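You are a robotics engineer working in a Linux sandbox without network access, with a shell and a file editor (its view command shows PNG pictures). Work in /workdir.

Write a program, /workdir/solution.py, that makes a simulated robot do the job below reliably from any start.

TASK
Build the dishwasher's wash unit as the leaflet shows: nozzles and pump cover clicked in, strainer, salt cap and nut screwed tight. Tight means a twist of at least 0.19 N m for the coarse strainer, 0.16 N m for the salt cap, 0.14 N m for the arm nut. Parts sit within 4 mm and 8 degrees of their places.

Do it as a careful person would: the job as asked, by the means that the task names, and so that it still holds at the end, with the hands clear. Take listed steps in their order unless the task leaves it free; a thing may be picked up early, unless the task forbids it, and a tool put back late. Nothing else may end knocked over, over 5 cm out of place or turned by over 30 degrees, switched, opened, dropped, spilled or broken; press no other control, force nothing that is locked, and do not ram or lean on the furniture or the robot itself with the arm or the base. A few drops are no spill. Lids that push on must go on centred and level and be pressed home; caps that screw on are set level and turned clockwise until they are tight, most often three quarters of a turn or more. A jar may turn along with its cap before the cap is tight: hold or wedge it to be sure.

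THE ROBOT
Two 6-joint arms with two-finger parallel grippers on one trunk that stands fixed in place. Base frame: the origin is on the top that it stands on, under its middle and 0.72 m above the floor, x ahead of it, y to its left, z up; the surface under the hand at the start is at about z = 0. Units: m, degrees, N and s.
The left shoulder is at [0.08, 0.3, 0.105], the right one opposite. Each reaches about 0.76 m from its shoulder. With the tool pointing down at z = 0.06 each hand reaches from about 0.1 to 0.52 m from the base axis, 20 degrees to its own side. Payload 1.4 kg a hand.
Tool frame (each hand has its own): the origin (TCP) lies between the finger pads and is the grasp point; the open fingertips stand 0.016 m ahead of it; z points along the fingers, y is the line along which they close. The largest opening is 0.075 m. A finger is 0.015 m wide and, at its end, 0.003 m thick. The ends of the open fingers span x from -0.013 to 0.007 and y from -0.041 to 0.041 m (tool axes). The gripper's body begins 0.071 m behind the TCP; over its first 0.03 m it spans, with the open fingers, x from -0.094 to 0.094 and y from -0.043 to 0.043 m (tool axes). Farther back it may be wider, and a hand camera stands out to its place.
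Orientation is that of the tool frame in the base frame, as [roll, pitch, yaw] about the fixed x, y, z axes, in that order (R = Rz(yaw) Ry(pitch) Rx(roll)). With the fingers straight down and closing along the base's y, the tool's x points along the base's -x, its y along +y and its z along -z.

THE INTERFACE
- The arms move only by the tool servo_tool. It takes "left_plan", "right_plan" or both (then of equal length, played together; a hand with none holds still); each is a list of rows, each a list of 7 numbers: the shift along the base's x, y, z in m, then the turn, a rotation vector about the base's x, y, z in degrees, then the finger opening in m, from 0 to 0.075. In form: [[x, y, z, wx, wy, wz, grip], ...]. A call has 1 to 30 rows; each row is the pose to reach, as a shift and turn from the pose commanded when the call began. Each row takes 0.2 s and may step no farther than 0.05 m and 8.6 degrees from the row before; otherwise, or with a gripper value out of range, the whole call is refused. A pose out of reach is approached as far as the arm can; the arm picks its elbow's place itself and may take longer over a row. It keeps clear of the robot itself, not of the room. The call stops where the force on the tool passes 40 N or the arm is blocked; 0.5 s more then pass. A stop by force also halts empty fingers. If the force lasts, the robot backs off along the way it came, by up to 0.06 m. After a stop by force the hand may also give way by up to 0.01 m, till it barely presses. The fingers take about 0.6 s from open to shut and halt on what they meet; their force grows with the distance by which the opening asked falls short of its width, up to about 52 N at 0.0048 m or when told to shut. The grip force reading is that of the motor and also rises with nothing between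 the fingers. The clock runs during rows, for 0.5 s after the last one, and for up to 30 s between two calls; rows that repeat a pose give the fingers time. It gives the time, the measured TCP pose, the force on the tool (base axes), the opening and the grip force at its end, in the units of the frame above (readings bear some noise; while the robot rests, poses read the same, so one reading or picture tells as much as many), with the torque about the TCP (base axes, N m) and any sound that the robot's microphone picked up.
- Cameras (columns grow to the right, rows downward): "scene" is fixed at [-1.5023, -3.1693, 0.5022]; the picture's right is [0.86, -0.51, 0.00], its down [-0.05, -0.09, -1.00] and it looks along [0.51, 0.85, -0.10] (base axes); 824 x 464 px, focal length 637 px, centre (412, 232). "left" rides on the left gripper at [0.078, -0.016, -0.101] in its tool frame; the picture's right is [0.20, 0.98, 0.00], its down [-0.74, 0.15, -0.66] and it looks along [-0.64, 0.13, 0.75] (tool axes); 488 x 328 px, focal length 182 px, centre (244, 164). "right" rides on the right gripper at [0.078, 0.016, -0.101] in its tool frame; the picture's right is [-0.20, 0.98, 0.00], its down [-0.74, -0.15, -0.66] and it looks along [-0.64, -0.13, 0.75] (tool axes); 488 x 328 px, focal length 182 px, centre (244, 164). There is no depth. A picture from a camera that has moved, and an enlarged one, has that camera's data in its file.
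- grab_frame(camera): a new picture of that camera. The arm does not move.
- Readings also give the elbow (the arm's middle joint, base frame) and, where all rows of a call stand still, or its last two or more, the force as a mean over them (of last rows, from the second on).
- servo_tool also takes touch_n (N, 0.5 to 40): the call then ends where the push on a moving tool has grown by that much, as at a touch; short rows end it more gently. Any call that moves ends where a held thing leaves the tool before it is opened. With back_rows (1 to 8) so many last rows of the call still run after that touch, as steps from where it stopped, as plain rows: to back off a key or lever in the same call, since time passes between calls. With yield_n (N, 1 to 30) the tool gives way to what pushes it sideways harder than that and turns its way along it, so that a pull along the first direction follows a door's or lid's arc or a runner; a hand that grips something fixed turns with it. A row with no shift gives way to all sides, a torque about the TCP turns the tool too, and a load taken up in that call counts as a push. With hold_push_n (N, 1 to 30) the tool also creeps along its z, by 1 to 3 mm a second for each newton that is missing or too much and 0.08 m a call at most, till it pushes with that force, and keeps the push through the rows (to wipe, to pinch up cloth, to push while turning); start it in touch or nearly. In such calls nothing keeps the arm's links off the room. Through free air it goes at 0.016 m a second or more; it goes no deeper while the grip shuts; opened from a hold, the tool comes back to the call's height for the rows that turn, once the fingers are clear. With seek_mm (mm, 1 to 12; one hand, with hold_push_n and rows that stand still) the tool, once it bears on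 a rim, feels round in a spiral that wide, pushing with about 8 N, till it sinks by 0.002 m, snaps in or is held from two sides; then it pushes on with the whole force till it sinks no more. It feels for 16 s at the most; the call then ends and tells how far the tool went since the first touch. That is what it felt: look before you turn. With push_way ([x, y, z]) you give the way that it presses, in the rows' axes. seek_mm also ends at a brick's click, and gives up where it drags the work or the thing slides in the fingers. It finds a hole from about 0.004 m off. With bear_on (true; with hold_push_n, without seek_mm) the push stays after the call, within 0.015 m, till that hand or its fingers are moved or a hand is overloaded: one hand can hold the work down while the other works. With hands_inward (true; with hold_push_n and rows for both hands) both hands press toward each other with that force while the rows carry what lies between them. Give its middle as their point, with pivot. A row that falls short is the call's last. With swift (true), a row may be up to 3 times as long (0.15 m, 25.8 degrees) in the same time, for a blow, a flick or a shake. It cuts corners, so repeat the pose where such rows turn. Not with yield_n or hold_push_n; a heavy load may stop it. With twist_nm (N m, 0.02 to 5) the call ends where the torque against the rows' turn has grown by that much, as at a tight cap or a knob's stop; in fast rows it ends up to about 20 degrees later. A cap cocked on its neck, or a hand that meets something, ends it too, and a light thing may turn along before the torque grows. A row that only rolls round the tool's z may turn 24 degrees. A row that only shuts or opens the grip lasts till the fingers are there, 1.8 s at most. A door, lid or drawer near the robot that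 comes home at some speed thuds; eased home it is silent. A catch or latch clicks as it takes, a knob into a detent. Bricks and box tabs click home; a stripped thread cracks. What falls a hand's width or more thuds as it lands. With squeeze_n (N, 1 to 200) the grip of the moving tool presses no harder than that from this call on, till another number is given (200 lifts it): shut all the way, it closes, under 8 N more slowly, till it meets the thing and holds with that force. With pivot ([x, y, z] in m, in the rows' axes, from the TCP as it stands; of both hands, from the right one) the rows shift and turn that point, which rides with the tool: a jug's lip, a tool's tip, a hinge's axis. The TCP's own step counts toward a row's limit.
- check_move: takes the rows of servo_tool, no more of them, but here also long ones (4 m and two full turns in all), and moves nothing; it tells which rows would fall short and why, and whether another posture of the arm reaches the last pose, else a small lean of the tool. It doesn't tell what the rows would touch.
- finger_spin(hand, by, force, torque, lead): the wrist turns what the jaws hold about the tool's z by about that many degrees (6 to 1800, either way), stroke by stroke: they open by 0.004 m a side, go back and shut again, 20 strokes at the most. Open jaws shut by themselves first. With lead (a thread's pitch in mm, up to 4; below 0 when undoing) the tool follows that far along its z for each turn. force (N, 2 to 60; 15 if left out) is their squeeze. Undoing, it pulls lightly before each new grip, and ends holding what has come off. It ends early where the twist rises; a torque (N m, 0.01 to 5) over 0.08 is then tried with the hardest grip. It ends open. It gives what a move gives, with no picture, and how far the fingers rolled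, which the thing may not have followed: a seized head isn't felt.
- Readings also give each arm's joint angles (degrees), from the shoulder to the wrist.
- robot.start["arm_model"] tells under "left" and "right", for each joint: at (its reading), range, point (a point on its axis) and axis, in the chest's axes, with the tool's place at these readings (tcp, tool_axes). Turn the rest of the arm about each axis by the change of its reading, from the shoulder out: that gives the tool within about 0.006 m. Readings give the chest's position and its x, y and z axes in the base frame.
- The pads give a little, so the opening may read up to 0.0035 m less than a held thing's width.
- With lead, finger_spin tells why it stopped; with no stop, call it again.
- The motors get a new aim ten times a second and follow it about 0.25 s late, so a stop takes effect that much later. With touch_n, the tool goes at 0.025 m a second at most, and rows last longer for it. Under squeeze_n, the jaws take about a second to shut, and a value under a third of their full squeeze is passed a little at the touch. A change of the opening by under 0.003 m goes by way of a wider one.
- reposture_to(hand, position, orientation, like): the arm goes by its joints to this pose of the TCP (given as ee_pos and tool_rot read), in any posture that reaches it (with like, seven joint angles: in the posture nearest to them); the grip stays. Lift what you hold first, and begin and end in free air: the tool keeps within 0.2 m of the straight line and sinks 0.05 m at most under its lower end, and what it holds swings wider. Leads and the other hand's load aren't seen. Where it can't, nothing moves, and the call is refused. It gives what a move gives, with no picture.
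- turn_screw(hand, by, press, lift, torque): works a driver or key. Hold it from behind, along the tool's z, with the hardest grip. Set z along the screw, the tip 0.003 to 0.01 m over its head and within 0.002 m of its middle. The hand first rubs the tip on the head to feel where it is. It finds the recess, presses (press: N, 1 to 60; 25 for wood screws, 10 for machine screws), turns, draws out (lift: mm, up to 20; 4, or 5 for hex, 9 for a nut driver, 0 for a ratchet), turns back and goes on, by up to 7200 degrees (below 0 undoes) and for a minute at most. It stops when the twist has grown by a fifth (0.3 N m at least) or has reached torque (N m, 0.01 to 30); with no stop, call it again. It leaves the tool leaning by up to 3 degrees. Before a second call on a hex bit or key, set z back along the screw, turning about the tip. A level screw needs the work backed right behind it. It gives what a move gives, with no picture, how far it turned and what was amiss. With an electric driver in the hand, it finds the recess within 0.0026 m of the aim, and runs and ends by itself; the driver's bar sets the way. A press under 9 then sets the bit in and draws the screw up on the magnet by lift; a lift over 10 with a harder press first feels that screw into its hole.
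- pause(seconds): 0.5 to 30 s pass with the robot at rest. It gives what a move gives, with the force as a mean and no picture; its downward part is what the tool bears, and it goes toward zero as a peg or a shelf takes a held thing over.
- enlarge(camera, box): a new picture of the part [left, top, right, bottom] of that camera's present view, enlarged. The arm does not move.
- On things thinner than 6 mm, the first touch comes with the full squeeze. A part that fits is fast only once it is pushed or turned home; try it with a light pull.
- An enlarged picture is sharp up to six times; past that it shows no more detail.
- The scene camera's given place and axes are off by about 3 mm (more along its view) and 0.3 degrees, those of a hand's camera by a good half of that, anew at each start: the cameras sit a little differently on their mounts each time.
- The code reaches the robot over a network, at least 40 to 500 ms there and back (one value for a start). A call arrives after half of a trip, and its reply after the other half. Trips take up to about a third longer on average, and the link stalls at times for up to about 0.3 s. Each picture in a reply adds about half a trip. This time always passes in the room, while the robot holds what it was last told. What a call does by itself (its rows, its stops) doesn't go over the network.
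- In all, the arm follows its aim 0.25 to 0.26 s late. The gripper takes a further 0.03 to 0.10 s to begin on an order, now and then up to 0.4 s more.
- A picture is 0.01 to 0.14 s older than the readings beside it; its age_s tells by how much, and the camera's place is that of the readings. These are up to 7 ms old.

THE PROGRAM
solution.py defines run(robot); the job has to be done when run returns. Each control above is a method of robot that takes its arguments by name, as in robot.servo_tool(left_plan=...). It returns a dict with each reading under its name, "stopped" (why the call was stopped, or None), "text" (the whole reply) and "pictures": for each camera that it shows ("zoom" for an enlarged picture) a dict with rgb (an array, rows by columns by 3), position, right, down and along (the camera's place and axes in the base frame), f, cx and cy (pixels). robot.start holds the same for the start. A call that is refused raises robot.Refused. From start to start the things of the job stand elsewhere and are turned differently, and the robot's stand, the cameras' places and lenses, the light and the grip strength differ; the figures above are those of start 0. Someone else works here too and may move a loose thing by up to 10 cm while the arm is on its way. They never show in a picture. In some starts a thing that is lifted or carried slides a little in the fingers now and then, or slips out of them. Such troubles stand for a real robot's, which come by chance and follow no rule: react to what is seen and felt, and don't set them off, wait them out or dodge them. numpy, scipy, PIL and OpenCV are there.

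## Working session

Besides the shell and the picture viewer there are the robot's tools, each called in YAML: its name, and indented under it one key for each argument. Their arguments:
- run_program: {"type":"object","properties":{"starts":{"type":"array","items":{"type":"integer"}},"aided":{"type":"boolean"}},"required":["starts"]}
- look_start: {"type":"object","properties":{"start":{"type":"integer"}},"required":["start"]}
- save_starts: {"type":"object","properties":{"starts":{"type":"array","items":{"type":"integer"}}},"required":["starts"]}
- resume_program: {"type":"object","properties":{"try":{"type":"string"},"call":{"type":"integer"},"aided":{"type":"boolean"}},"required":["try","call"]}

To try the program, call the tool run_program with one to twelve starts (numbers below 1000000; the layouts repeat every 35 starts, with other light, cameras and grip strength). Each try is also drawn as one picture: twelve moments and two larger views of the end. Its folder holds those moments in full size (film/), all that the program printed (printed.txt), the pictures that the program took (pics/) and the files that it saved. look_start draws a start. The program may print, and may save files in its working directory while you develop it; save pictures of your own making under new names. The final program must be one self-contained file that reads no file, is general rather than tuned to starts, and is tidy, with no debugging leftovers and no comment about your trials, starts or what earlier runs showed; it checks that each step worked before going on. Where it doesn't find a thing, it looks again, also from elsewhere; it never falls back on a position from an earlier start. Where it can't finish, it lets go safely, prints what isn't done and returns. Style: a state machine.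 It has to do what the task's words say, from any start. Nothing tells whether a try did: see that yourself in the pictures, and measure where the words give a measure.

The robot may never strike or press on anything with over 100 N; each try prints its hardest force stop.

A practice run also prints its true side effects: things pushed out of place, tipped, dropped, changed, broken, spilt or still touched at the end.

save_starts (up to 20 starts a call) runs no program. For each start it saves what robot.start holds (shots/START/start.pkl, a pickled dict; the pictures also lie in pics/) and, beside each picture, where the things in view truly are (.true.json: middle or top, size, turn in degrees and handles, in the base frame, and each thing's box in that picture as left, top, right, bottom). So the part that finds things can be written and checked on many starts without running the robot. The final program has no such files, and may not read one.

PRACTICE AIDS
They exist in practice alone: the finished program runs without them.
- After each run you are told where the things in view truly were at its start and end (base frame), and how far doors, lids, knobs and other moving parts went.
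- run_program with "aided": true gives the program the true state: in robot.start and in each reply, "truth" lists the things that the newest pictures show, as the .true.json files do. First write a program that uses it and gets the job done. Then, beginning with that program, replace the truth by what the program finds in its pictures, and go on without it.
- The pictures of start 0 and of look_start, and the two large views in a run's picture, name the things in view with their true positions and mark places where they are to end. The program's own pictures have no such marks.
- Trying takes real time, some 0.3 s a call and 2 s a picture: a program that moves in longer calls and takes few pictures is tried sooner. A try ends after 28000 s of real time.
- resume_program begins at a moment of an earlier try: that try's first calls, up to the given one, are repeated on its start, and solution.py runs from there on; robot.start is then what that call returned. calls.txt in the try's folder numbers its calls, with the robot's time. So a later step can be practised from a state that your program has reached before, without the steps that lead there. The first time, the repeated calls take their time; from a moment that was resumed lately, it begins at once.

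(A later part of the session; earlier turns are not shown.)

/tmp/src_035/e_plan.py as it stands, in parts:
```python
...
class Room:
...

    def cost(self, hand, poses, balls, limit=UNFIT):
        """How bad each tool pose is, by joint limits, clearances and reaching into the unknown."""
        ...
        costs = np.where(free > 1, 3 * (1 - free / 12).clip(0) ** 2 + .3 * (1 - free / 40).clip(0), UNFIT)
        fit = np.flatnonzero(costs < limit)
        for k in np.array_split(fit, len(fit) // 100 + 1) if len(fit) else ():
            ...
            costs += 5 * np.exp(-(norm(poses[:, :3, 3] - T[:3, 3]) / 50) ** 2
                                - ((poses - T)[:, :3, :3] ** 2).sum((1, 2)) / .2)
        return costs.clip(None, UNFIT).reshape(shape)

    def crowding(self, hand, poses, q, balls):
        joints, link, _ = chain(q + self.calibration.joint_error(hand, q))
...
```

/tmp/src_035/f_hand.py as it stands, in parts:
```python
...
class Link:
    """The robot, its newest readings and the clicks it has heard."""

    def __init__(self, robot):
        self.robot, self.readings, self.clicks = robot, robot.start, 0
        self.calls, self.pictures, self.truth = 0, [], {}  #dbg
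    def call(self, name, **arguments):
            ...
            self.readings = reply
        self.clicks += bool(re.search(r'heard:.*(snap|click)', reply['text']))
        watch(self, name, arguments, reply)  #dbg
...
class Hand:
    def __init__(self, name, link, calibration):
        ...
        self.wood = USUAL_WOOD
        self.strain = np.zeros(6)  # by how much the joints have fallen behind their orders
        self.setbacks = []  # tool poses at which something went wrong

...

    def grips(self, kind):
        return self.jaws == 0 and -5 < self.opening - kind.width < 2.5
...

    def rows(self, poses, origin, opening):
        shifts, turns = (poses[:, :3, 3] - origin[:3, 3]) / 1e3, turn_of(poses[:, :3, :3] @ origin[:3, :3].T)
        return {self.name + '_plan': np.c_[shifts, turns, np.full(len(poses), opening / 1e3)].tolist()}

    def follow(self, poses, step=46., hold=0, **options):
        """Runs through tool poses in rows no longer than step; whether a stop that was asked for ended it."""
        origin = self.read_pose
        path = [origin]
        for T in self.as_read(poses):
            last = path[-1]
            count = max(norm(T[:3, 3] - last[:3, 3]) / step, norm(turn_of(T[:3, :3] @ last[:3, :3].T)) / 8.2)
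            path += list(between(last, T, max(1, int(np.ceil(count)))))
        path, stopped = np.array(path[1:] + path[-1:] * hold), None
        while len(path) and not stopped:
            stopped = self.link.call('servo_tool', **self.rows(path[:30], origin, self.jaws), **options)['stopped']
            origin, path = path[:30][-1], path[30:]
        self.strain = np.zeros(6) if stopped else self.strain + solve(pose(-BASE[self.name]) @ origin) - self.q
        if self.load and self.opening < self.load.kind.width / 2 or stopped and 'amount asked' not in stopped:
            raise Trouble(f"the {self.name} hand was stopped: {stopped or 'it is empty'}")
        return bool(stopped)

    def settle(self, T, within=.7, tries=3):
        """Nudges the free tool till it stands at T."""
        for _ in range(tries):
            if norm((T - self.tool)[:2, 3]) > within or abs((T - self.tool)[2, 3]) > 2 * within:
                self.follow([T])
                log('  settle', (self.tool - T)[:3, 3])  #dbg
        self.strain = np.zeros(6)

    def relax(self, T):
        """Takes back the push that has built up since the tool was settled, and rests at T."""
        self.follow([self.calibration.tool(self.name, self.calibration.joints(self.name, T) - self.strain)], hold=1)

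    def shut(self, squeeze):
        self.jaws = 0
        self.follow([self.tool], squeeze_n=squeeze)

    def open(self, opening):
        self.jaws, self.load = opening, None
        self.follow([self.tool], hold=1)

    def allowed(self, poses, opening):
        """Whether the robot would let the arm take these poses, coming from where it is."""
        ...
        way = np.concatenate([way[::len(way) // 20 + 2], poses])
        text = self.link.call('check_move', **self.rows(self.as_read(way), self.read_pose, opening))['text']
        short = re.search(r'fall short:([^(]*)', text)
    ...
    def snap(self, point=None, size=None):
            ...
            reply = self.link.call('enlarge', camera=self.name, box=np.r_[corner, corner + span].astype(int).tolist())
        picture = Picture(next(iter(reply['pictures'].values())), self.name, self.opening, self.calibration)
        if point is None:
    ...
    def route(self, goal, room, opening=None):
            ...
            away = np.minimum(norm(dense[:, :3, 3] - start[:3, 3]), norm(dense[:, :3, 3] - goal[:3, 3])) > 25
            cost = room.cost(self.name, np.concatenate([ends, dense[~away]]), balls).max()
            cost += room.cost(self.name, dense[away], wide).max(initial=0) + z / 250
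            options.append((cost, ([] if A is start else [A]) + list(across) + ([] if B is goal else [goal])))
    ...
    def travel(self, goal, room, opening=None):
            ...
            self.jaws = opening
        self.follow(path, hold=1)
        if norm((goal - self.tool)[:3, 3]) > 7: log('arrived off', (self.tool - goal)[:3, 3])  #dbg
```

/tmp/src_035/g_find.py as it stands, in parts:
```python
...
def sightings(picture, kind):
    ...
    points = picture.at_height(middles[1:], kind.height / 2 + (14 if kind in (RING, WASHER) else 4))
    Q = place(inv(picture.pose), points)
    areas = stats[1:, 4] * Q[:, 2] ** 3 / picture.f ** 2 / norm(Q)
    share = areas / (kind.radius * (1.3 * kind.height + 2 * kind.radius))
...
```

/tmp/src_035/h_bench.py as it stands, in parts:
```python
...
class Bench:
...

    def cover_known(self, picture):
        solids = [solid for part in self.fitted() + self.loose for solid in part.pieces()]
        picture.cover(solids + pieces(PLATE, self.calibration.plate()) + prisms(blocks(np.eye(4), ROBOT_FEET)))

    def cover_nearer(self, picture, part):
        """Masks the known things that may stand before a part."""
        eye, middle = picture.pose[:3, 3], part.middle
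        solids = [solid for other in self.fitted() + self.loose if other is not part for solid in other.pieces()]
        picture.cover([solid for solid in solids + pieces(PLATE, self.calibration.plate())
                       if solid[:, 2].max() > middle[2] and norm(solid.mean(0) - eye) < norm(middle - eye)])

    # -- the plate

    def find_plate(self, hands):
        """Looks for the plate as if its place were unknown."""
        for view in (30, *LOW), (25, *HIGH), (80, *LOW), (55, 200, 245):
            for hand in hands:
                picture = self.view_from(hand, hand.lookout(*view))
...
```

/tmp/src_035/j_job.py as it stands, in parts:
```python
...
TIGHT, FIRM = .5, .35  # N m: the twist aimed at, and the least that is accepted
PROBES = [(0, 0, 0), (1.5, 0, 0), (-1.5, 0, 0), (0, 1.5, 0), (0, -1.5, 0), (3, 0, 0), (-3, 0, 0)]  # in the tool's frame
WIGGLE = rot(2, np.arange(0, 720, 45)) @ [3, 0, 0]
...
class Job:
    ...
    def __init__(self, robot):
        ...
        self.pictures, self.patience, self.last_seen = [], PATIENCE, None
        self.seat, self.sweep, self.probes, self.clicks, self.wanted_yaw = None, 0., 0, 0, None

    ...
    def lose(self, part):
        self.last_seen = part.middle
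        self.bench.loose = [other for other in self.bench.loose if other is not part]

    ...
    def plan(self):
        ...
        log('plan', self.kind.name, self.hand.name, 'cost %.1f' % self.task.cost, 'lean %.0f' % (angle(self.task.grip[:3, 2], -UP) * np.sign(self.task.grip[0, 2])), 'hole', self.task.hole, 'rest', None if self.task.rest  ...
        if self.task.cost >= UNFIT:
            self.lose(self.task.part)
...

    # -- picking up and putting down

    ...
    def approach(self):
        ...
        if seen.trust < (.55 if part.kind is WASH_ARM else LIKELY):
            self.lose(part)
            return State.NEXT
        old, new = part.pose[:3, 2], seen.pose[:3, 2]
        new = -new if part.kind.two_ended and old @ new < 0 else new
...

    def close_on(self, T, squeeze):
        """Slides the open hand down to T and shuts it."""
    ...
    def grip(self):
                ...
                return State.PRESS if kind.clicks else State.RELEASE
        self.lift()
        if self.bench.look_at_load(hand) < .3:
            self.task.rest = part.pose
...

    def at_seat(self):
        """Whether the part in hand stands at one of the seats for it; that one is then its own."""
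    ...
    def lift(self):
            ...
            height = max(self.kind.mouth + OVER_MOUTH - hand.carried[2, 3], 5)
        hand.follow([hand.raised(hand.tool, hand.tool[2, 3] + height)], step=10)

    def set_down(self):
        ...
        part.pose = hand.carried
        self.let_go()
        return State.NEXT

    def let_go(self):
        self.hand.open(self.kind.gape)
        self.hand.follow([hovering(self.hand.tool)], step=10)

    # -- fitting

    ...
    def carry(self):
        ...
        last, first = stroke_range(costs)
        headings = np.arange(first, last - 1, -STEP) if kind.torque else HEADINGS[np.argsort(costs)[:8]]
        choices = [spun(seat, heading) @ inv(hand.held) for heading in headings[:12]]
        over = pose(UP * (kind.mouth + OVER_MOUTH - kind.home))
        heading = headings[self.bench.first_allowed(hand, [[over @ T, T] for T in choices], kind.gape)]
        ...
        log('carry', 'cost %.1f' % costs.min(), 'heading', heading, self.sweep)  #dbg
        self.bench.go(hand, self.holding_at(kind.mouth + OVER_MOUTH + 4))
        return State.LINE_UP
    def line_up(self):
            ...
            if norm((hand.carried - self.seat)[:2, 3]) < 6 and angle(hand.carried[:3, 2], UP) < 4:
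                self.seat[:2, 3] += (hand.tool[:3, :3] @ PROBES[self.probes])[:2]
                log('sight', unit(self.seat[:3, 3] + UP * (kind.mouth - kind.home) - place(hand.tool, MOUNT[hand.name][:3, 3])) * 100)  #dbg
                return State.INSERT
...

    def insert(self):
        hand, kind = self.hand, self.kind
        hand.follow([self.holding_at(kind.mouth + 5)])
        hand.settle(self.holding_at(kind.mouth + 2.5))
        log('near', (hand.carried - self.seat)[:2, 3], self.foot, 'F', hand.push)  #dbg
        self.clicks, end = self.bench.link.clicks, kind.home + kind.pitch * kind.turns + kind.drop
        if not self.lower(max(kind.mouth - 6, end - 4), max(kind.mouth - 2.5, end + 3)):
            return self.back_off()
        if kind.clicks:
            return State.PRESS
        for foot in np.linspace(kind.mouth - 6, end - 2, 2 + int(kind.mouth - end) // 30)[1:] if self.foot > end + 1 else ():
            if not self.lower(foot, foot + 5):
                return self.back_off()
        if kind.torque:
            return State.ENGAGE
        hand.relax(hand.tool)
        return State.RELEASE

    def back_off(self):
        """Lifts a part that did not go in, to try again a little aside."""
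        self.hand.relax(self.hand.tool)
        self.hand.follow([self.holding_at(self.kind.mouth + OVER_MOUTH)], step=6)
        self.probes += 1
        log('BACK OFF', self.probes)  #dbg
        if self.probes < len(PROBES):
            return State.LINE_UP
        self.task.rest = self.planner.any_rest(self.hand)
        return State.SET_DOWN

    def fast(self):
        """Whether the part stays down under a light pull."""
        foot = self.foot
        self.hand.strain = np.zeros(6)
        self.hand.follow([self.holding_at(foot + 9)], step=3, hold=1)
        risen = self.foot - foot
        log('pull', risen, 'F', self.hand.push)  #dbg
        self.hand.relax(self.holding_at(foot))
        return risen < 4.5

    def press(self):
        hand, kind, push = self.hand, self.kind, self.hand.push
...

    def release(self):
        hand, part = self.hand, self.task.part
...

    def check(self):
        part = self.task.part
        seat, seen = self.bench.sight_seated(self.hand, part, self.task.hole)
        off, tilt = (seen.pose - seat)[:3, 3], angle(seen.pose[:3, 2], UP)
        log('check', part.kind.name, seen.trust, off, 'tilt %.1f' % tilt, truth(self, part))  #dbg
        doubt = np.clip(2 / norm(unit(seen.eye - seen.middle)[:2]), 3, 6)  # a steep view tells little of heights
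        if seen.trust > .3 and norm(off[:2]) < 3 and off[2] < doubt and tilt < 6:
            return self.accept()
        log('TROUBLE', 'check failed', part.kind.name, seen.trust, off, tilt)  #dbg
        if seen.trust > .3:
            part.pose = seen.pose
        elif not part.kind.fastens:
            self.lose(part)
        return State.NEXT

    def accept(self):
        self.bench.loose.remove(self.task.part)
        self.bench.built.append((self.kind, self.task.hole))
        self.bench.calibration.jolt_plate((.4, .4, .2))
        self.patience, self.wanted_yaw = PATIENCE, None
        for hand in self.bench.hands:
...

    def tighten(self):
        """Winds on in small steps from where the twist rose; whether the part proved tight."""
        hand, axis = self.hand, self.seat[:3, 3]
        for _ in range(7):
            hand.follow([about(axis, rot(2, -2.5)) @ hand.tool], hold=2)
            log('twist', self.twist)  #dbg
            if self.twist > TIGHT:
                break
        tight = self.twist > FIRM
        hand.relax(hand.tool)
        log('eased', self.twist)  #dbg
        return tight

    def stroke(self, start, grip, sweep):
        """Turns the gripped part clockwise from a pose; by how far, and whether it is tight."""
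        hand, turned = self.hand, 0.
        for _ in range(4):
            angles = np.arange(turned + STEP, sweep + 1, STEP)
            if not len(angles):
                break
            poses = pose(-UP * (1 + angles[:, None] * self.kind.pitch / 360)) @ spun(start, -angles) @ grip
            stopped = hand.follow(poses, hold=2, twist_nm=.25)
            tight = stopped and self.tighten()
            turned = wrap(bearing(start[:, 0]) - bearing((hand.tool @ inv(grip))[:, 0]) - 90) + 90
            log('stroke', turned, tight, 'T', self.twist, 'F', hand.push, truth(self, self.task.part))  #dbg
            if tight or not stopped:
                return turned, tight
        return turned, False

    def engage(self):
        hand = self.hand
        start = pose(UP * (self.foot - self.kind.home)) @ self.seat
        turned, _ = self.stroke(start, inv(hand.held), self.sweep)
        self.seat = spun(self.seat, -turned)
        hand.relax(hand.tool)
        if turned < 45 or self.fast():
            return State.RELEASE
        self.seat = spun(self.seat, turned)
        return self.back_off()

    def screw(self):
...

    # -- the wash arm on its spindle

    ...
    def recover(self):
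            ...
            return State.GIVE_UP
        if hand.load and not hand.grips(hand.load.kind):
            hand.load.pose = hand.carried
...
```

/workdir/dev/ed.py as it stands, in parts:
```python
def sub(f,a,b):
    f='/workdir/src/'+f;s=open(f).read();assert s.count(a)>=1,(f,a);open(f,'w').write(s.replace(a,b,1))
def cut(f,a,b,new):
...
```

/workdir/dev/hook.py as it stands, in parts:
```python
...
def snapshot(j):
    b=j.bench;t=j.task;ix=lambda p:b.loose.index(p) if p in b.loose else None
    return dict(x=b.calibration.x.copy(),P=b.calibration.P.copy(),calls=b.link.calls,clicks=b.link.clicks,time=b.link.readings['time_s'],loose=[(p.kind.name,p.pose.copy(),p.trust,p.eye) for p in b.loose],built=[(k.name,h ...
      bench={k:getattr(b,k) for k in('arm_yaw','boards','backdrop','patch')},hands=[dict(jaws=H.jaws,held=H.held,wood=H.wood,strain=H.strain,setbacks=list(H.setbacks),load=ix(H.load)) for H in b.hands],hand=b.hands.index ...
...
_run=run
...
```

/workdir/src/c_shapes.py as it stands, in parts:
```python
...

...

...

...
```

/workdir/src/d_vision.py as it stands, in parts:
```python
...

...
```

View /workdir/pics/a.png

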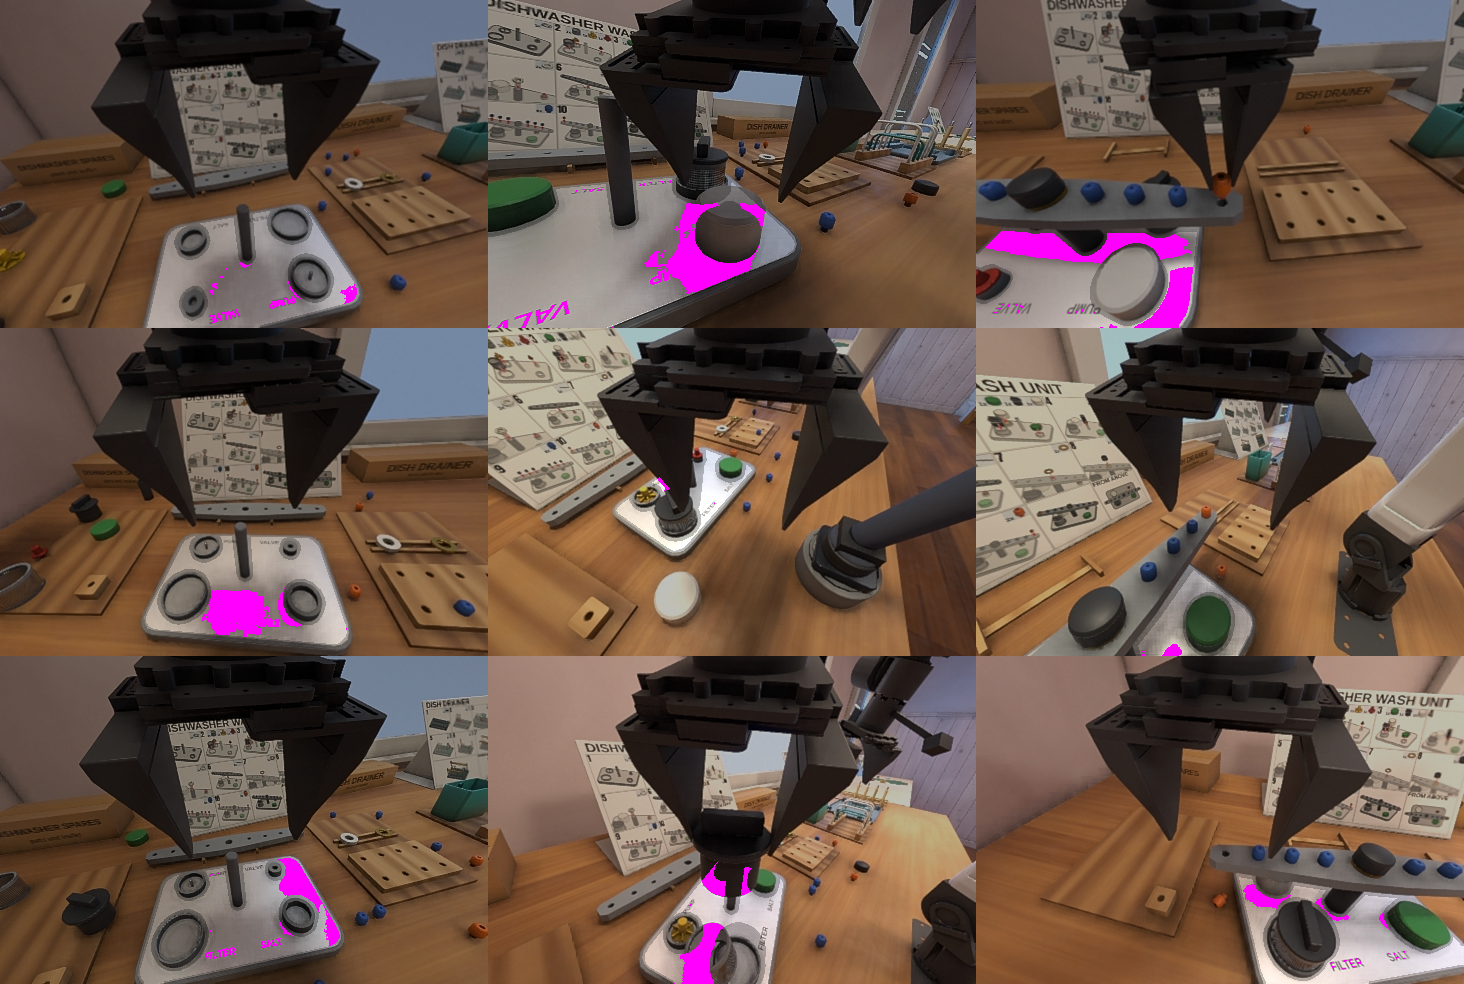

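```bash
cd /workdir; export OMP_NUM_THREADS=1; python - <<'EOF'
exec(open('/workdir/dev/ed.py').read())
# --- vision
cut('d_vision.py','    def cover(self','    def shows','''    def cover(self, pieces, margin=3, but=()):
        apart = cv2.distanceTransform(1 - self.silhouette(pieces), cv2.DIST_L2, 3) > margin
        self.free, self.directions = self.free & (apart | (self.silhouette(but) > 0)), None

''')
sub('g_find.py','''    Q = place(inv(picture.pose), points)
    areas''','''    high = picture.at_height(middles[1:], kind.height / 2 + DECK)
    points = np.where(sideways(high, blocks(picture.calibration.plate(), PLATE_BLOCKS[:1])) < 0, high, points)
    Q = place(inv(picture.pose), points)
    areas''')
cut('h_bench.py','    def cover_known','    # -- the plate','''    def cover_known(self, picture):
        """Masks the known things; once work has begun, a part may lie on the plate's deck."""
        plate = self.calibration.plate()
        deck = [] if self.patch is None else [place(plate, PLATE[1].corners[1::2])]
        solids = [solid for part in self.fitted() + self.loose for solid in part.pieces()]
        picture.cover(pieces(PLATE[:2], plate), but=deck)
        picture.cover(solids + pieces(PLATE[2:], plate) + prisms(blocks(np.eye(4), ROBOT_FEET)))

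    def cover_nearer(self, picture, part):
        """Masks the known things that may stand before a part."""
        eye, middle = picture.pose[:3, 3], part.middle
        solids = [solid for other in self.fitted() + self.loose if other is not part for solid in other.pieces()]
        picture.cover([solid for solid in solids + pieces(PLATE, self.calibration.plate())
                       if solid[:, 2].min() > middle[2] + part.kind.size
                       or solid[:, 2].max() > middle[2] and norm(solid.mean(0) - eye) < norm(middle - eye)])

''')
# --- room
cut('e_plan.py','    def cost(self','        fit = np.flatnonzero','''    def cost(self, hand, poses, balls, spare=1):
        """How bad each tool pose is, by joint limits, clearances and reaching into the unknown."""
        shape, poses = poses.shape[:-2], poses.reshape(-1, 4, 4)
        q = self.calibration.joints(hand, poses)
        free = slack(q)
        costs = np.where(free > spare, 3 * (1 - free / 12).clip(0) ** 2 + .3 * (1 - free / 40).clip(0), UNFIT)
''')
sub('e_plan.py','costs < limit','costs < UNFIT')
sub('e_plan.py','    def crowding(','''    def screening(self, eyes, point, size):
        """Cost of looking from each eye at a thing of some size, by the obstacles in the way."""
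        rows = self.obstacles[(sideways(point, self.obstacles) < 160) & (self.obstacles[:, 7] > point[2] + 20)]
        t = np.linspace(.2, .9, 8)
        clear = distances(point + t[:, None] * (eyes - point)[:, None], rows).min(-1, initial=99)
        return 4 * (1 - (clear / ((1 - t) * size / 2 + 4)).min(1)).clip(0, 2)

    def crowding(''')
# --- hand
sub('f_hand.py',"        self.strain = np.zeros(6)  # by how much the joints have fallen behind their orders\n","        self.ordered = self.read_pose  # the soft arm stands off this pose by what pushes on it\n")
cut('f_hand.py','    def rows(','    def shut(','''    def rows(self, poses, origin, opening):
        shifts, turns = (poses[:, :3, 3] - origin[:3, 3]) / 1e3, turn_of(poses[:, :3, :3] @ origin[:3, :3].T)
        for before, vector in zip(turns, turns[1:]):
            if norm(vector - before) > 180:
                vector -= 360 * unit(vector)
        return {self.name + '_plan': np.c_[shifts, turns, np.full(len(poses), opening / 1e3)].tolist()}

    def follow(self, poses, step=46., hold=0, slackly=False, **options):
        """Runs through tool poses in rows no longer than step; whether a stop that was asked for ended it.

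        It starts from where the tool is and so keeps up any push; slackly, from where the tool was sent.
        """
        origin = self.ordered if slackly else self.read_pose
        path, turn_step = [origin], 17 if options.get('swift') else 8.2
        for T in self.as_read(poses):
            last = path[-1]
            count = max(norm(T[:3, 3] - last[:3, 3]) / step, norm(turn_of(T[:3, :3] @ last[:3, :3].T)) / turn_step)
            path += list(between(last, T, max(1, int(np.ceil(count)))))
        path, stopped = np.array(path[1:] + path[-1:] * hold), None
        while len(path) and not stopped:
            stopped = self.link.call('servo_tool', **self.rows(path[:30], origin, self.jaws), **options)['stopped']
            end, path = path[:30][-1], path[30:]
            self.ordered = self.read_pose if stopped else pose(
                (self.ordered + end - origin)[:3, 3], end[:3, :3] @ origin[:3, :3].T @ self.ordered[:3, :3])
            origin = end
        if self.load and self.opening < self.load.kind.width / 2 or stopped and 'amount asked' not in stopped:
            raise Trouble(f"the {self.name} hand was stopped: {stopped or 'it is empty'}")
        return bool(stopped)

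    def settle(self, T, within=.7, tries=3):
        """Nudges the free tool till it stands at T."""
        for _ in range(tries):
            if norm((T - self.tool)[:2, 3]) > within or abs((T - self.tool)[2, 3]) > 2 * within:
                self.follow([T])
                log('  settle', (self.tool - T)[:3, 3])  #dbg

    def relax(self, T=None):
        """Takes back all push, and rests at T or where it is."""
        self.follow([self.tool if T is None else T], step=15, hold=1, slackly=True)

''')
sub('f_hand.py','''        text = self.link.call('check_move', **self.rows(self.as_read(way), self.read_pose, opening))['text']''','''        text = self.link.call('check_move', **self.rows(self.as_read(way), self.ordered, opening))['text']''')
sub('f_hand.py','''            cost = room.cost(self.name, np.concatenate([ends, dense[~away]]), balls).max()
            cost += room.cost(self.name, dense[away], wide).max(initial=0) + z / 250''','''            cost = room.cost(self.name, np.concatenate([ends, dense[~away]]), balls, -10).max()
            cost += room.cost(self.name, dense[away], wide, -10).max(initial=0) + z / 250''')
sub('f_hand.py',"self.follow(path, hold=1)","self.follow(path, hold=1, slackly=True)")
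# --- planner
sub('i_grasps.py',"HOVER, OVER_MOUTH = 30., 12.","HOVER, OVER_MOUTH = 30., 13.")
cut('i_grasps.py','    def picking(','    def seating(','''    def picking(self, hand, part, T, options):
        """Tool poses and their costs for a part at T, by grip and side."""
        kind, room = part.kind, self.bench.room(hand, part)
        poses = sides(kind, T) @ options[:, None]
        costs = self.working(hand, room, kind, poses, hovering(poses), 30)
        eyes = place(hovering(poses[costs < HOPELESS]), MOUNT[hand.name][:3, 3])
        costs[costs < HOPELESS] += room.screening(eyes, place(T, kind.middle), kind.size)
        return poses, costs

''')
sub('i_grasps.py',"costs += ((angle(options[:, :3, 2], -UP) / 45) ** 2)[:, None]\n        if kind is WASH_ARM:","costs += ((angle(options[:, :3, 2], -UP) / (32 if kind in HOLES else 45)) ** 2)[:, None]\n        if kind is WASH_ARM:")
sub('i_grasps.py','''            costs += self.arm_crowding(yaws) + abs(wrap(yaws, 180)) / 90 + (abs(options[:, 0, 3]) > 40)[:, None] * 2
''','''            costs += self.arm_crowding(yaws) + abs(wrap(yaws, 180)) / 90 + (abs(options[:, 0, 3]) > 40)[:, None] * 2
            costs += sum(self.overhang(yaws, other) / 5 for other in self.bench.loose if other.kind in (WASHER, NUT))
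''')
sub('i_grasps.py','    def seat_table(','''    def overhang(self, yaws, part):
        """Cost of the wash arm on the spindle at these yaws, by how it keeps a hand from a loose part."""
        x, y, _ = place(inv(spun(self.bench.calibration.plate(), yaws)), part.middle).T
        return 10 * (1 - np.hypot((abs(x) - 170).clip(0), y) / 105).clip(0) ** 2

    def seat_table(''')
cut('i_grasps.py','    def better_yaw(','    def turning(','''    def hole_costs(self, hand, kind, yaws):
        """Cost of bringing a hand to each free hole for a nozzle, by the wash arm's yaw."""
        bench, options = self.bench, grips(kind, np.arange(-10, 41, 12.5))
        holes = pose([(hole, 0, kind.mouth + OVER_MOUTH) for hole in bench.free_holes(kind)])
        poses = spun((spun(bench.calibration.plate(), yaws)[:, None] @ holes)[:, :, None], HEADINGS[::4])
        poses = poses[:, :, None] @ options[:, None]
        costs = bench.room(hand, WASH_ARM, *HOLES).cost(hand.name, poses, hand_balls(hand.name, kind.gape))
        return (2 * costs + (angle(poses[..., :3, 2], -UP) / 30) ** 2).min((2, 3)).clip(None, REGRASP + 3)

    def better_yaw(self, plan):
        """A yaw of the fitted wash arm that makes a part much easier to fetch and to seat, or None."""
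        kind, yaws = plan.part.kind, self.free_yaws()
        turns = abs(yaws - self.bench.arm_yaw)
        costs = self.overhang(yaws, plan.part)[:, None]
        if kind in HOLES:
            costs = costs + self.hole_costs(plan.hand, kind, yaws)
        others = sum(self.overhang(yaws, part) for part in self.bench.loose) / 5
        best = (costs.mean(1) + others + turns / 180).argmin()
        return yaws[best] if costs[best].min() + TURNING < costs[turns.argmin()].min() else None

''')
EOF
grep -n "strain\|relax(" src/j_job.py
```

```text
187:        hand.relax(hand.tool)
263:        hand.relax(hand.tool)
268:        self.hand.relax(self.hand.tool)
280:        self.hand.strain = np.zeros(6)
284:        self.hand.relax(self.holding_at(foot))
294:        hand.relax(self.holding_at(kind.home))
345:        hand.relax(hand.tool)
370:        hand.relax(hand.tool)
401:            hand.relax(hand.tool)
437:        hand.relax(hand.tool)
466:                hand.relax(hand.tool)
```

```bash
cd /workdir; export OMP_NUM_THREADS=1; python - <<'EOF'
exec(open('/workdir/dev/ed.py').read())
sub('e_plan.py',".sum((1, 2)) / .2)",".sum((1, 2)) / .5)")
f='f_hand.py'
sub(f,"self.robot, self.readings, self.clicks = robot, robot.start, 0","self.robot, self.readings, self.clicked = robot, robot.start, False")
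sub(f,"its newest readings and the clicks it has heard","its newest readings and whether it has heard a click")
sub(f,"self.clicks += bool(","self.clicked |= bool(")
sub(f,'''    def grips(self, kind):''','''    @property
    def dropped(self):
        return self.load is not None and self.opening < self.load.kind.width / 2

    def mind_load(self):
        if self.dropped:
            raise Trouble(f'the {self.load.kind.name} slipped out')

    def grips(self, kind):''')
sub(f,'''        if self.load and self.opening < self.load.kind.width / 2 or stopped and 'amount asked' not in stopped:
            raise Trouble(f"the {self.name} hand was stopped: {stopped or 'it is empty'}")
''','''        if stopped and 'left the tool' in stopped:
            self.link.call('pause', seconds=1)
        self.mind_load()
        if stopped and 'amount asked' not in stopped:
            raise Trouble(f'the {self.name} hand was {stopped}')
''')
sub(f,"        self.follow([self.tool], hold=1)\n\n    def allowed","        self.relax()\n\n    def allowed")
sub(f,"        picture = Picture(next(","        self.mind_load()\n        picture = Picture(next(")
f='j_job.py'
cut(f,'PROBES = ','WIGGLE','''PRESSING = 14  # N: more than it takes to click a part in
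PROBES = [(0, 0, 0), (-1.5, 0, 0), (1.5, 0, 0), (0, 1.5, 0), (0, -1.5, 0), (-3, 0, 0)]  # in the tool's frame
''')
sub(f,"self.seat, self.sweep, self.probes, self.clicks, self.wanted_yaw = None, 0., 0, 0, None","self.seat, self.sweep, self.probes, self.proofs, self.wanted_yaw = None, 0., 0, 0, None")
sub(f,'''        self.last_seen = part.middle
''','''        self.last_seen, self.proofs = part.middle, 0
''')
cut(f,"        if self.task.cost >= UNFIT:","    # -- picking up",'''        if (WASH_ARM, 0) in self.bench.built and self.task.cost > REGRASP and self.wanted_yaw is None:
            self.wanted_yaw = self.planner.better_yaw(self.task)
            if self.wanted_yaw is not None:
                return State.TURN_ARM
        if self.task.cost >= UNFIT:
            self.lose(self.task.part)
            raise Trouble(f'the {self.kind.name} is out of reach')
        return State.APPROACH

''')
sub(f,'''            self.lose(part)
            return State.NEXT
        old, new''','''            self.trouble = f'the {part.kind.name} is not where it was'
            log('TROUBLE', self.trouble, seen.trust)  #dbg
            self.hand.setbacks.append(self.hand.tool)
            self.lose(part)
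            return State.NEXT
        old, new''')
cut(f,"    def close_on(","    def at_seat(",'''    def close_on(self, T, squeeze, within=1.):
        """Slides the open hand down to T and shuts it on the part."""
        hand = self.hand
        near = between(T, hovering(T), 2)[0]
        if hand.tool[2, 3] > near[2, 3] - 5:
            hand.follow([near], slackly=True)
            hand.settle(near, 2, 1)
            hand.follow([T], step=6)
        hand.settle(T, within, 2)
        log('close', (hand.tool - T)[:3, 3], 'F', hand.push)  #dbg
        if norm((hand.tool - T)[:3, 3]) > 4.5:
            raise Trouble('the fingers met something on their way down')
        hand.shut(squeeze)

    def grip(self):
        hand, part, kind = self.hand, self.task.part, self.kind
        T = part.pose @ self.task.grip
        self.close_on(T, SQUEEZE)
        log('shut', hand.opening, hand.reading('finger_force'))  #dbg
        if not hand.grips(kind):
            raise Trouble(f'the fingers missed the {kind.name}')
        hand.load, hand.held = part, pose((inv(hand.tool) @ T)[:3, 3] * [1, 0, 1]) @ inv(self.task.grip)
        self.probes, self.bench.link.clicked = 0, False
        if kind.fastens and self.at_seat() and angle(part.pose[:3, 2], UP) < 10:
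            self.seat = pose(part.pose[:3, 3] * [1, 1, 0] + UP * kind.home, part.pose[:3, :3])
            if kind.clicks:
                return State.PRESS
            if self.fast():
                return State.RELEASE
        self.lift()
        if self.bench.look_at_load(hand) < .3:
            self.task.rest = part.pose
        return State.CARRY if self.task.rest is None else State.SET_DOWN

''')
sub(f,'''hand.follow([hand.raised(hand.tool, hand.tool[2, 3] + height)], step=10)''','''hand.follow([hand.raised(hand.tool, hand.tool[2, 3] + height)], step=10, slackly=True)''')
sub(f,'''        hand.relax(hand.tool)
        part.pose = hand.carried
        self.let_go()''','''        hand.relax()
        part.pose = hand.carried
        self.let_go()''')
sub(f,"        self.hand.follow([hovering(self.hand.tool)], step=10)\n\n    # -- fitting","        self.hand.follow([hovering(self.hand.tool)], step=10, slackly=True)\n\n    # -- fitting")
cut(f,"        headings = np.arange(first, last - 1","        over = pose(",'''        fair = [k for k in np.argsort(costs)[:8] if costs[k] < costs.min() + 4]
        headings = np.arange(first, last - 1, -STEP) if kind.torque else HEADINGS[fair]
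        choices = [spun(seat, heading) @ inv(hand.held) for heading in headings[:12]]
''')
sub(f,"kind.mouth + OVER_MOUTH + 4","kind.mouth + OVER_MOUTH")
sub(f,"                self.seat[:2, 3] += (hand.tool[:3, :3] @ PROBES[self.probes])[:2]\n","                self.seat[:2, 3] += (hand.tool[:3, :3] @ np.add(PROBES[self.probes], kind.aim))[:2]\n")
sub('c_shapes.py',"    two_ended: bool = False\n","    two_ended: bool = False\n    aim: tuple = (0, 0, 0)  # in the tool's frame: makes up for its seeming farther from the camera than it is\n")
cut('c_shapes.py',"SPRAY = Kind(","HOLES = {",'''SPRAY, DRIVE = (Kind(name, colour, 22, 7.5, nozzle(dot), 15, 19, 5, None, 106.3, 98.9, clicks=True, low_grip=12,
                     aim=(-.5, 0, 0))
                for name, colour, dot in (('spray nozzle', 'blue', 1.6), ('drive nozzle', 'orange', 2.8)))
''')
cut(f,"    def insert(","    def release(",'''    def insert(self):
        hand, kind = self.hand, self.kind
        hand.follow([self.holding_at(kind.mouth + 3.5)], step=6)
        hand.settle(self.holding_at(kind.mouth + 2.5))
        log('near', (hand.carried - self.seat)[:2, 3], self.foot, 'F', hand.push)  #dbg
        self.bench.link.clicked, end = False, kind.home + kind.pitch * kind.turns + kind.drop
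        if norm((hand.carried - self.seat)[:2, 3]) > 3 or self.foot > kind.mouth + 7:
            return self.back_off()
        if not self.lower(max(kind.mouth - 6, end - 4), max(kind.mouth - 2.5, end + 3)):
            return self.back_off()
        if kind.clicks:
            return State.PRESS
        stages = np.linspace(kind.mouth - 6, end - 2, 2 + int(kind.mouth - end) // 30)[1:]
        if self.foot > end + 1 and not all(self.lower(foot, foot + 5) for foot in stages):
            return self.back_off()
        if kind.torque:
            return State.ENGAGE
        hand.relax()
        return State.RELEASE

    def back_off(self):
        """Lifts a part that did not go in, to try again a little aside."""
        hand, kind = self.hand, self.kind
        hand.follow([hand.tool, self.holding_at(kind.mouth + OVER_MOUTH)], step=8, hold=1, slackly=True)
        self.probes, self.trouble = self.probes + 1, f'the {kind.name} does not go in'
        log('BACK OFF', kind.name, self.probes, self.foot, hand.push)  #dbg
        if kind.clicks and hand.push < -4.5 and self.foot < kind.mouth + OVER_MOUTH - 8:
            self.proofs += .5
            hand.relax(self.holding_at(kind.home))
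            return State.RELEASE
        if self.probes < len(PROBES):
            return State.LINE_UP
        self.task.rest = self.planner.any_rest(hand)
        return State.SET_DOWN

    def fast(self):
        """Whether the part stays down under a light pull."""
        foot = self.foot
        self.hand.follow([self.holding_at(foot + 10)], step=3.5, hold=1, slackly=True)
        risen = self.foot - foot
        log('pull', risen, 'F', self.hand.push)  #dbg
        self.hand.relax(self.holding_at(foot))
        return risen < 4.5

    def press(self):
        hand, link = self.hand, self.bench.link
        for _ in range(9):
            if link.clicked or hand.push > PRESSING + self.probes / 2 or self.foot < self.kind.home - 22:
                break
            hand.follow([self.holding_at(self.foot - 7)], step=3.5, hold=1)
            log('press', (hand.carried - self.seat)[:2, 3], self.foot, 'F', hand.push)  #dbg
        if not link.clicked:
            return self.back_off()
        self.proofs += 1
        hand.relax(self.holding_at(self.kind.home))
        log('eased', (hand.carried - self.seat)[:2, 3], self.foot, 'F', hand.push)  #dbg
        return State.RELEASE

''')
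cut(f,"    def check(","    def accept(",'''    def check(self):
        """A loose fit has to be seen in place; for a click or a tight thread, the sight need only not gainsay it."""
        part = self.task.part
        seat, seen = self.bench.sight_seated(self.hand, part, self.task.hole)
        off, tilt = (seen.pose - seat)[:3, 3], angle(seen.pose[:3, 2], UP)
        log('check', part.kind.name, seen.trust, off, 'tilt %.1f' % tilt, truth(self, part))  #dbg
        doubt = np.clip(2 / norm(unit(seen.eye - seen.middle)[:2]), 3, 6)  # a steep view tells little of heights
        home = seen.trust > .3 and norm(off[:2]) < 3 and off[2] < doubt and tilt < 6
        amiss = seen.trust > .5 and (norm(off) > doubt + 3 or tilt > 12)
        if self.proofs >= 1 + amiss if part.kind.fastens else home:
            return self.accept()
        self.trouble = f'the {part.kind.name} is not home'
        log('TROUBLE', 'check failed', part.kind.name, seen.trust, off, tilt)  #dbg
        if seen.trust > .3:
            part.pose = seen.pose
        else:
            self.lose(part)
        return State.NEXT

''')
sub(f,"self.patience, self.wanted_yaw = PATIENCE, None","self.patience, self.proofs, self.wanted_yaw = PATIENCE, 0, None")
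cut(f,"    def tighten(","    # -- the wash arm on its spindle",'''    def tighten(self):
        """Winds on in small steps from where the twist rose; whether the part proved tight."""
        hand, axis = self.hand, self.seat[:3, 3]
        for _ in range(5):
            hand.follow([about(axis, rot(2, -3.5)) @ hand.tool], hold=2)
            log('twist', self.twist)  #dbg
            if self.twist > TIGHT:
                break
        tight = self.twist > FIRM
        hand.relax()
        log('eased', self.twist)  #dbg
        return tight

    def stroke(self, start, grip, sweep, swift=False):
        """Turns the gripped part clockwise from a pose, bearing lightly on it; by how far, and whether it is tight."""
        hand, turned = self.hand, 0.
        for _ in range(4):
            angles = np.linspace(turned, sweep, 1 + int(np.ceil((sweep - turned) / STEP / (1 + swift))))[1:]
            poses = pose(-UP * (2.5 + angles[:, None] * self.kind.pitch / 360)) @ spun(start, -angles) @ grip
            stopped = hand.follow(poses, hold=1, slackly=True, twist_nm=.25, swift=swift)
            tight = stopped and self.tighten()
            turned = wrap(bearing(start[:, 0]) - bearing((hand.tool @ inv(grip))[:, 0]) - 90) + 90
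            log('stroke', turned, tight, swift, (hand.tool - poses[-1])[:3, 3], 'T', self.twist, 'F', hand.push, truth(self, self.task.part))  #dbg
            if tight or not stopped or turned > sweep - STEP:
                break
        return turned, tight

    def engage(self):
        start = pose(UP * (self.foot - self.kind.home)) @ self.seat
        self.stroke(start, inv(self.hand.held), max(self.sweep, STEP))
        return State.RELEASE

    def screw(self):
        part, kind = self.task.part, self.kind
        cost, hand, grip, first, last = self.planner.screwing(part)
        log('screwing', hand.name, cost, first, last, 'lean %.0f' % angle(grip[:3, 2], -UP))  #dbg
        if first - last < 2 * STEP:
            raise Trouble(f'there is no room to turn the {kind.name}')
        self.hand, headings = hand, np.arange(first, (first + last) / 2, -STEP)
        poses = spun(pose(part.pose[:3, 3]), headings) @ grip
        best = self.bench.first_allowed(hand, [[hovering(T), T] for T in poses], kind.gape)
        first = headings[best]
        self.bench.go(hand, hovering(poses[best]), kind.gape)
        seat, seen = self.bench.sight_seated(hand, part, self.task.hole, part.pose[2, 3] - kind.home)
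        log('on thread', seen.trust, (seen.pose - seat)[:3, 3])  #dbg
        if seen.trust < .3:
            self.lose(part)
            raise Trouble(f'the {kind.name} is not on its thread')
        self.seat = pose(seat[:3, 3])
        rise, total, stops = np.clip((seen.pose - seat)[2, 3], 0, kind.mouth - kind.home), 0, 0
        while stops < 2:
            if total > 360 * kind.turns + 540:
                part.pose = seen.pose
                raise Trouble(f'the {kind.name} does not come tight')
            part.pose = pose(UP * rise) @ self.seat
            self.close_on(spun(part.pose, first) @ grip, FULL_SQUEEZE, 1.5)
            if not hand.grips(kind):
                raise Trouble(f'the fingers missed the {kind.name}')
            far = rise > .5 + 1.5 * (first - last) * kind.pitch / 360 and not stops
            turned, tight = self.stroke(spun(part.pose, first), grip, first - last, bool(far))
            total, rise = total + max(turned, 20), max(rise - turned * kind.pitch / 360, 0)
            stops = tight * (1 + stops * (turned < 30))
            if stops < 2:
                hand.open(kind.gape)
                back = np.linspace(first - turned, first, 2 + int(abs(turned) / STEP / 2))[1:]
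                hand.follow(spun(pose(UP * rise) @ self.seat, back) @ grip, hold=1, slackly=True, swift=True)
        part.pose, self.proofs = self.seat, self.proofs + 1
        self.bench.calibration.jolt_plate((4, 4, 2.5))
        self.let_go()
        return State.CHECK

''')
sub(f,'''        hand.relax(hand.tool)
        hand.open(WASH_ARM.gape)
        hand.follow([hovering(hand.tool)], step=10)
''','''        self.let_go(WASH_ARM)
''')
sub(f,'''    def let_go(self):
        self.hand.open(self.kind.gape)''','''    def let_go(self, kind):
        self.hand.open(kind.gape)''')
s=open('/workdir/src/'+f).read().replace('self.let_go()','self.let_go(part.kind)');open('/workdir/src/'+f,'w').write(s)
cut(f,"        if hand.load and not hand.grips(hand.load.kind):","        self.lift()\n        return State.FIND_PLATE",'''        if hand.dropped:
            part, over_seat = hand.load, self.at_seat()
            part.pose = hand.carried
            self.let_go(part.kind)
            if over_seat:
                return State.CHECK
            self.lose(part)
            return State.NEXT
        hand.setbacks.append(hand.tool)
        if not hand.load and hand.jaws == 0:
            hand.relax()
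            hand.open(min(hand.opening + 20, FULL_OPENING))
''')
s=open('/workdir/dev/hook.py').read()
s=s.replace("clicks=b.link.clicks,","clicked=b.link.clicked,").replace("strain=H.strain,","ordered=H.ordered,").replace("b.link.calls,b.link.clicks=d['x'],d['P'],d['calls'],d['clicks']","b.link.calls,b.link.clicked=d['x'],d['P'],d['calls'],d.get('clicked',False)")
s=s.replace("    if state.name=='NEXT' and len(j.bench.built)>=STOP_AFTER: raise SystemExit","    if state.name=='NEXT' and len(j.bench.built)>=STOP_AFTER or j.bench.link.readings['time_s']>_T[0]+CAP: raise SystemExit")
s=s.replace("_S=[];_J=[None]","_S=[];_J=[None];_T=[0];CAP=1750").replace("    run,call,name=","    _T[0]=j.bench.link.readings['time_s'];run,call,name=")
s=s.replace("print('built',len(j.bench.built),'calls',j.bench.link.calls,'cpu %.0f'%_time.process_time())","print('built',len(j.bench.built),'calls',j.bench.link.calls,'cpu %.0f'%_time.process_time(),'real',_time.strftime('%H:%M',_time.gmtime(_R0)),'%.0f'%(_time.time()-_R0))").replace("_run=run","_run=run;_R0=_time.time()")
open('/workdir/dev/hook.py','w').write(s)
s=open('/workdir/dev/rp.py').read().replace("class _R: start={}","class _R: start={h+k:v for h in HANDS for k,v in(('_ee_pos',[.3,0,.2]),('_tool_rot',[180,0,180]))}");open('/workdir/dev/rp.py','w').write(s)
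s=open('/workdir/dev/sim.py').read().replace("class Fake: start={}","class Fake: start={h+k:v for h in HANDS for k,v in(('_ee_pos',[.3,0,.2]),('_tool_rot',[180,0,180]))}").replace("if k in HOLES and 'turn'","if (WASH_ARM,0) in b.built and 'turn'").replace("def play(n,verbose=False):\n    b=bench_of(n)","def play(n,verbose=False):\n    b=bench_of(n)")
open('/workdir/dev/sim.py','w').write(s)
EOF
grep -n "Fake\|class _R" dev/rp.py dev/sim.py | cut -c1-120; dev/mx.sh; (timeout 500 python dev/sim.py "[11,13,30,5,1,3]" &  timeout 500 python dev/sim.py "[18,23,24,34,6,32]"; wait) 2>&1 | cut -c1-420
```

```text
dev/rp.py:11:class _R: start={h+k:v for h in HANDS for k,v in(('_ee_pos',[.3,0,.2]),('_tool_rot',[180,0,180]))};Refused=
dev/sim.py:3:class Fake: start={h+k:v for h in HANDS for k,v in(('_ee_pos',[.3,0,.2]),('_tool_rot',[180,0,180]))}
dev/sim.py:5:    b=Bench(Fake);tr={t[0]:t for t in LAY[n]};P=lambda t:pose([t[1][0]*1e3,t[1][1]*1e3,0],rot(2,t[2]))
11  57s dr turn+37(l0) R+15:1 | align-37>0(l0)
18  69s sp R+90:51 L-50:5
13  40s 
30  39s 
23  69s sp turn+30(l0) L-135:33 L-50:5 | align-30>0(l0)
 5  39s 
24  67s pill L+120:5 L+55:2 | sp R+50:38 | dr R+55:458
 1  55s sp R+105:20 R-50:6
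34  51s sp R+90:31 R-50:5 | align-7>0(r0)
 3  66s sp R+112:10 L-50:4 | sp L-90:12 L-50:4 | dr turn+75(l0) R+30:1 | align+60>0(r1)
 6  51s pill L-55:12 | sp R+68:14 L-50:4
32  84s pill L-50:23 | sp turn+37(r1) R-90:11 R-50:4 | align-15>0(l0)
```

```bash
cd /workdir; export OMP_NUM_THREADS=1; cat > dev/xp.py <<'EOF'
_restore=restore
def restore(j,d):
    _restore(j,d);b=j.bench
    b.built=[x for x in b.built if x[0] is not NUT and x[0] not in HOLES];j.last_seen=np.array([137,-395,10.])
    b.loose.append(Part(SPRAY,pose([149,-152,0]))) if b.missing(SPRAY) else None
EOF
dev/mx.sh 14 dev/xp.py; echo "035_start11 634 NEXT" > resume.txt
```

```text
(no output)
```

resume_program:
  try: "035_start11"
  call: 634
  aided: true

```text
start 11: the program ran to its end; ended at 1361 s after 158 calls; force stops 1, the hardest at 40 N; side effects: none; picture: runs/038_start11/film.png
truly, at the start (base frame, m): sump plate middle [0.28, -0.041, 0.062], turned -91.0 degrees; check valve middle [0.311, 0.364, 0.023], turned 161.0 degrees; mesh sleeve middle [0.242, 0.323, 0.028], turned 152.0 degrees; arm pillar middle [0.532, 0.266, 0.031], turned 56.0 degrees; bearing ring middle [0.35, -0.29, 0.02], turned -90.0 degrees; wash arm middle [0.445, -0.03, 0.019], turned -90.0 degrees; thrust washer middle [0.35, -0.38, 0.018], turned -90.0 degrees; pump cover middle [0.125, 0.079, 0.017], turned 41.0 degrees; coarse strainer middle [0.433, 0.364, 0.038], turned -177.0 degrees; salt cap middle [0.381, 0.281, 0.019], turned 147.0 degrees; arm nut middle [0.138, -0.386, 0.011], turned 88.0 degrees; drive nozzle middle [0.467, -0.295, 0.011], turned 9.0 degrees; spray nozzle middle [0.321, -0.481, 0.011], turned -30.0 degrees; spray nozzle middle [0.516, -0.341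, 0.011], turned -54.0 degrees; sump board middle [0.339, 0.276, 0.012], turned -88.0 degrees; nozzle board middle [0.33, -0.335, 0.01], turned -90.0 degrees
truly, at the end (base frame, m): sump plate middle [0.28, -0.041, 0.062], turned -94.0 degrees; arm pillar middle [0.28, -0.04, 0.053], turned -25.0 degrees; wash arm middle [0.28, -0.04, 0.099], turned -95.0 degrees; thrust washer middle [0.28, -0.04, 0.108], turned 60.0 degrees; pump cover middle [0.333, 0.031, 0.039], turned 30.0 degrees; coarse strainer middle [0.245, 0.044, 0.054], turned -35.0 degrees; salt cap middle [0.234, -0.12, 0.033], turned 108.0 degrees; arm nut middle [0.28, -0.041, 0.126], turned 160.0 degrees; spray nozzle middle [0.24, -0.315, 0.023], turned -135.0 degrees; spray nozzle middle [0.159, -0.244, 0.011], turned 74.0 degrees; spray nozzle middle [0.321, -0.481, 0.011], turned -30.0 degrees; spray nozzle middle [0.149, -0.152, 0.011], turned 19.0 degrees; drive nozzle middle [0.263, -0.2, 0.011], turned -89.0 degrees; arm rest middle [0.445, -0.03, 0.006], turned -90.0 degrees; sump board middle [0.339, 0.277, 0.012], turned -88.0 degrees; nozzle board middle [0.33, -0.335, 0.01], turned -90.0 degrees
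^^
  File "solution.py", line 900, in follow
    stopped = self.link.call('servo_tool', **self.rows(path[:30], origin, self.jaws), **options)['stopped']
                                             ~~~~~~~~~^^^^^^^^^^^^^^^^^^^^^^^^^^^^^^
  File "solution.py", line 881, in rows
    shifts, turns = (poses[:, :3, 3] - origin[:3, 3]) / 1e3, turn_of(poses[:, :3, :3] @ origin[:3, :3].T)
                                                             ~~~~~~~^^^^^^^^^^^^^^^^^^^^^^^^^^^^^^^^^^^^^
  File "solution.py", line 57, in turn_of
    return Rotation.from_matrix(R).as_rotvec() / RAD
           ~~~~~~~~~~~~~~~~~~~~^^^
  File "scipy/spatial/transform/_rotation.pyx", line 1143, in scipy.spatial.transform._rotation.Rotation.from_matrix
ValueError: Non-positive determinant (left-handed or null coordinate frame) in rotation matrix 0: [[ 0.01  0.02 -0.01]
 [ 0.03  0.04 -0.02]
 [-0.02 -0.02  0.01]].

built 10 calls 792 cpu 23 real 03:20 494
685|1183 TROUBLE GRIP the fingers met something on their way down
711|1228 TROUBLE ENGAGE the right hand was stopped in row 6 (right hand): the force on the tool passed its limit at 40 N (the read
727|1239 TROUBLE LINE_UP the arm nut cannot be lined up
```

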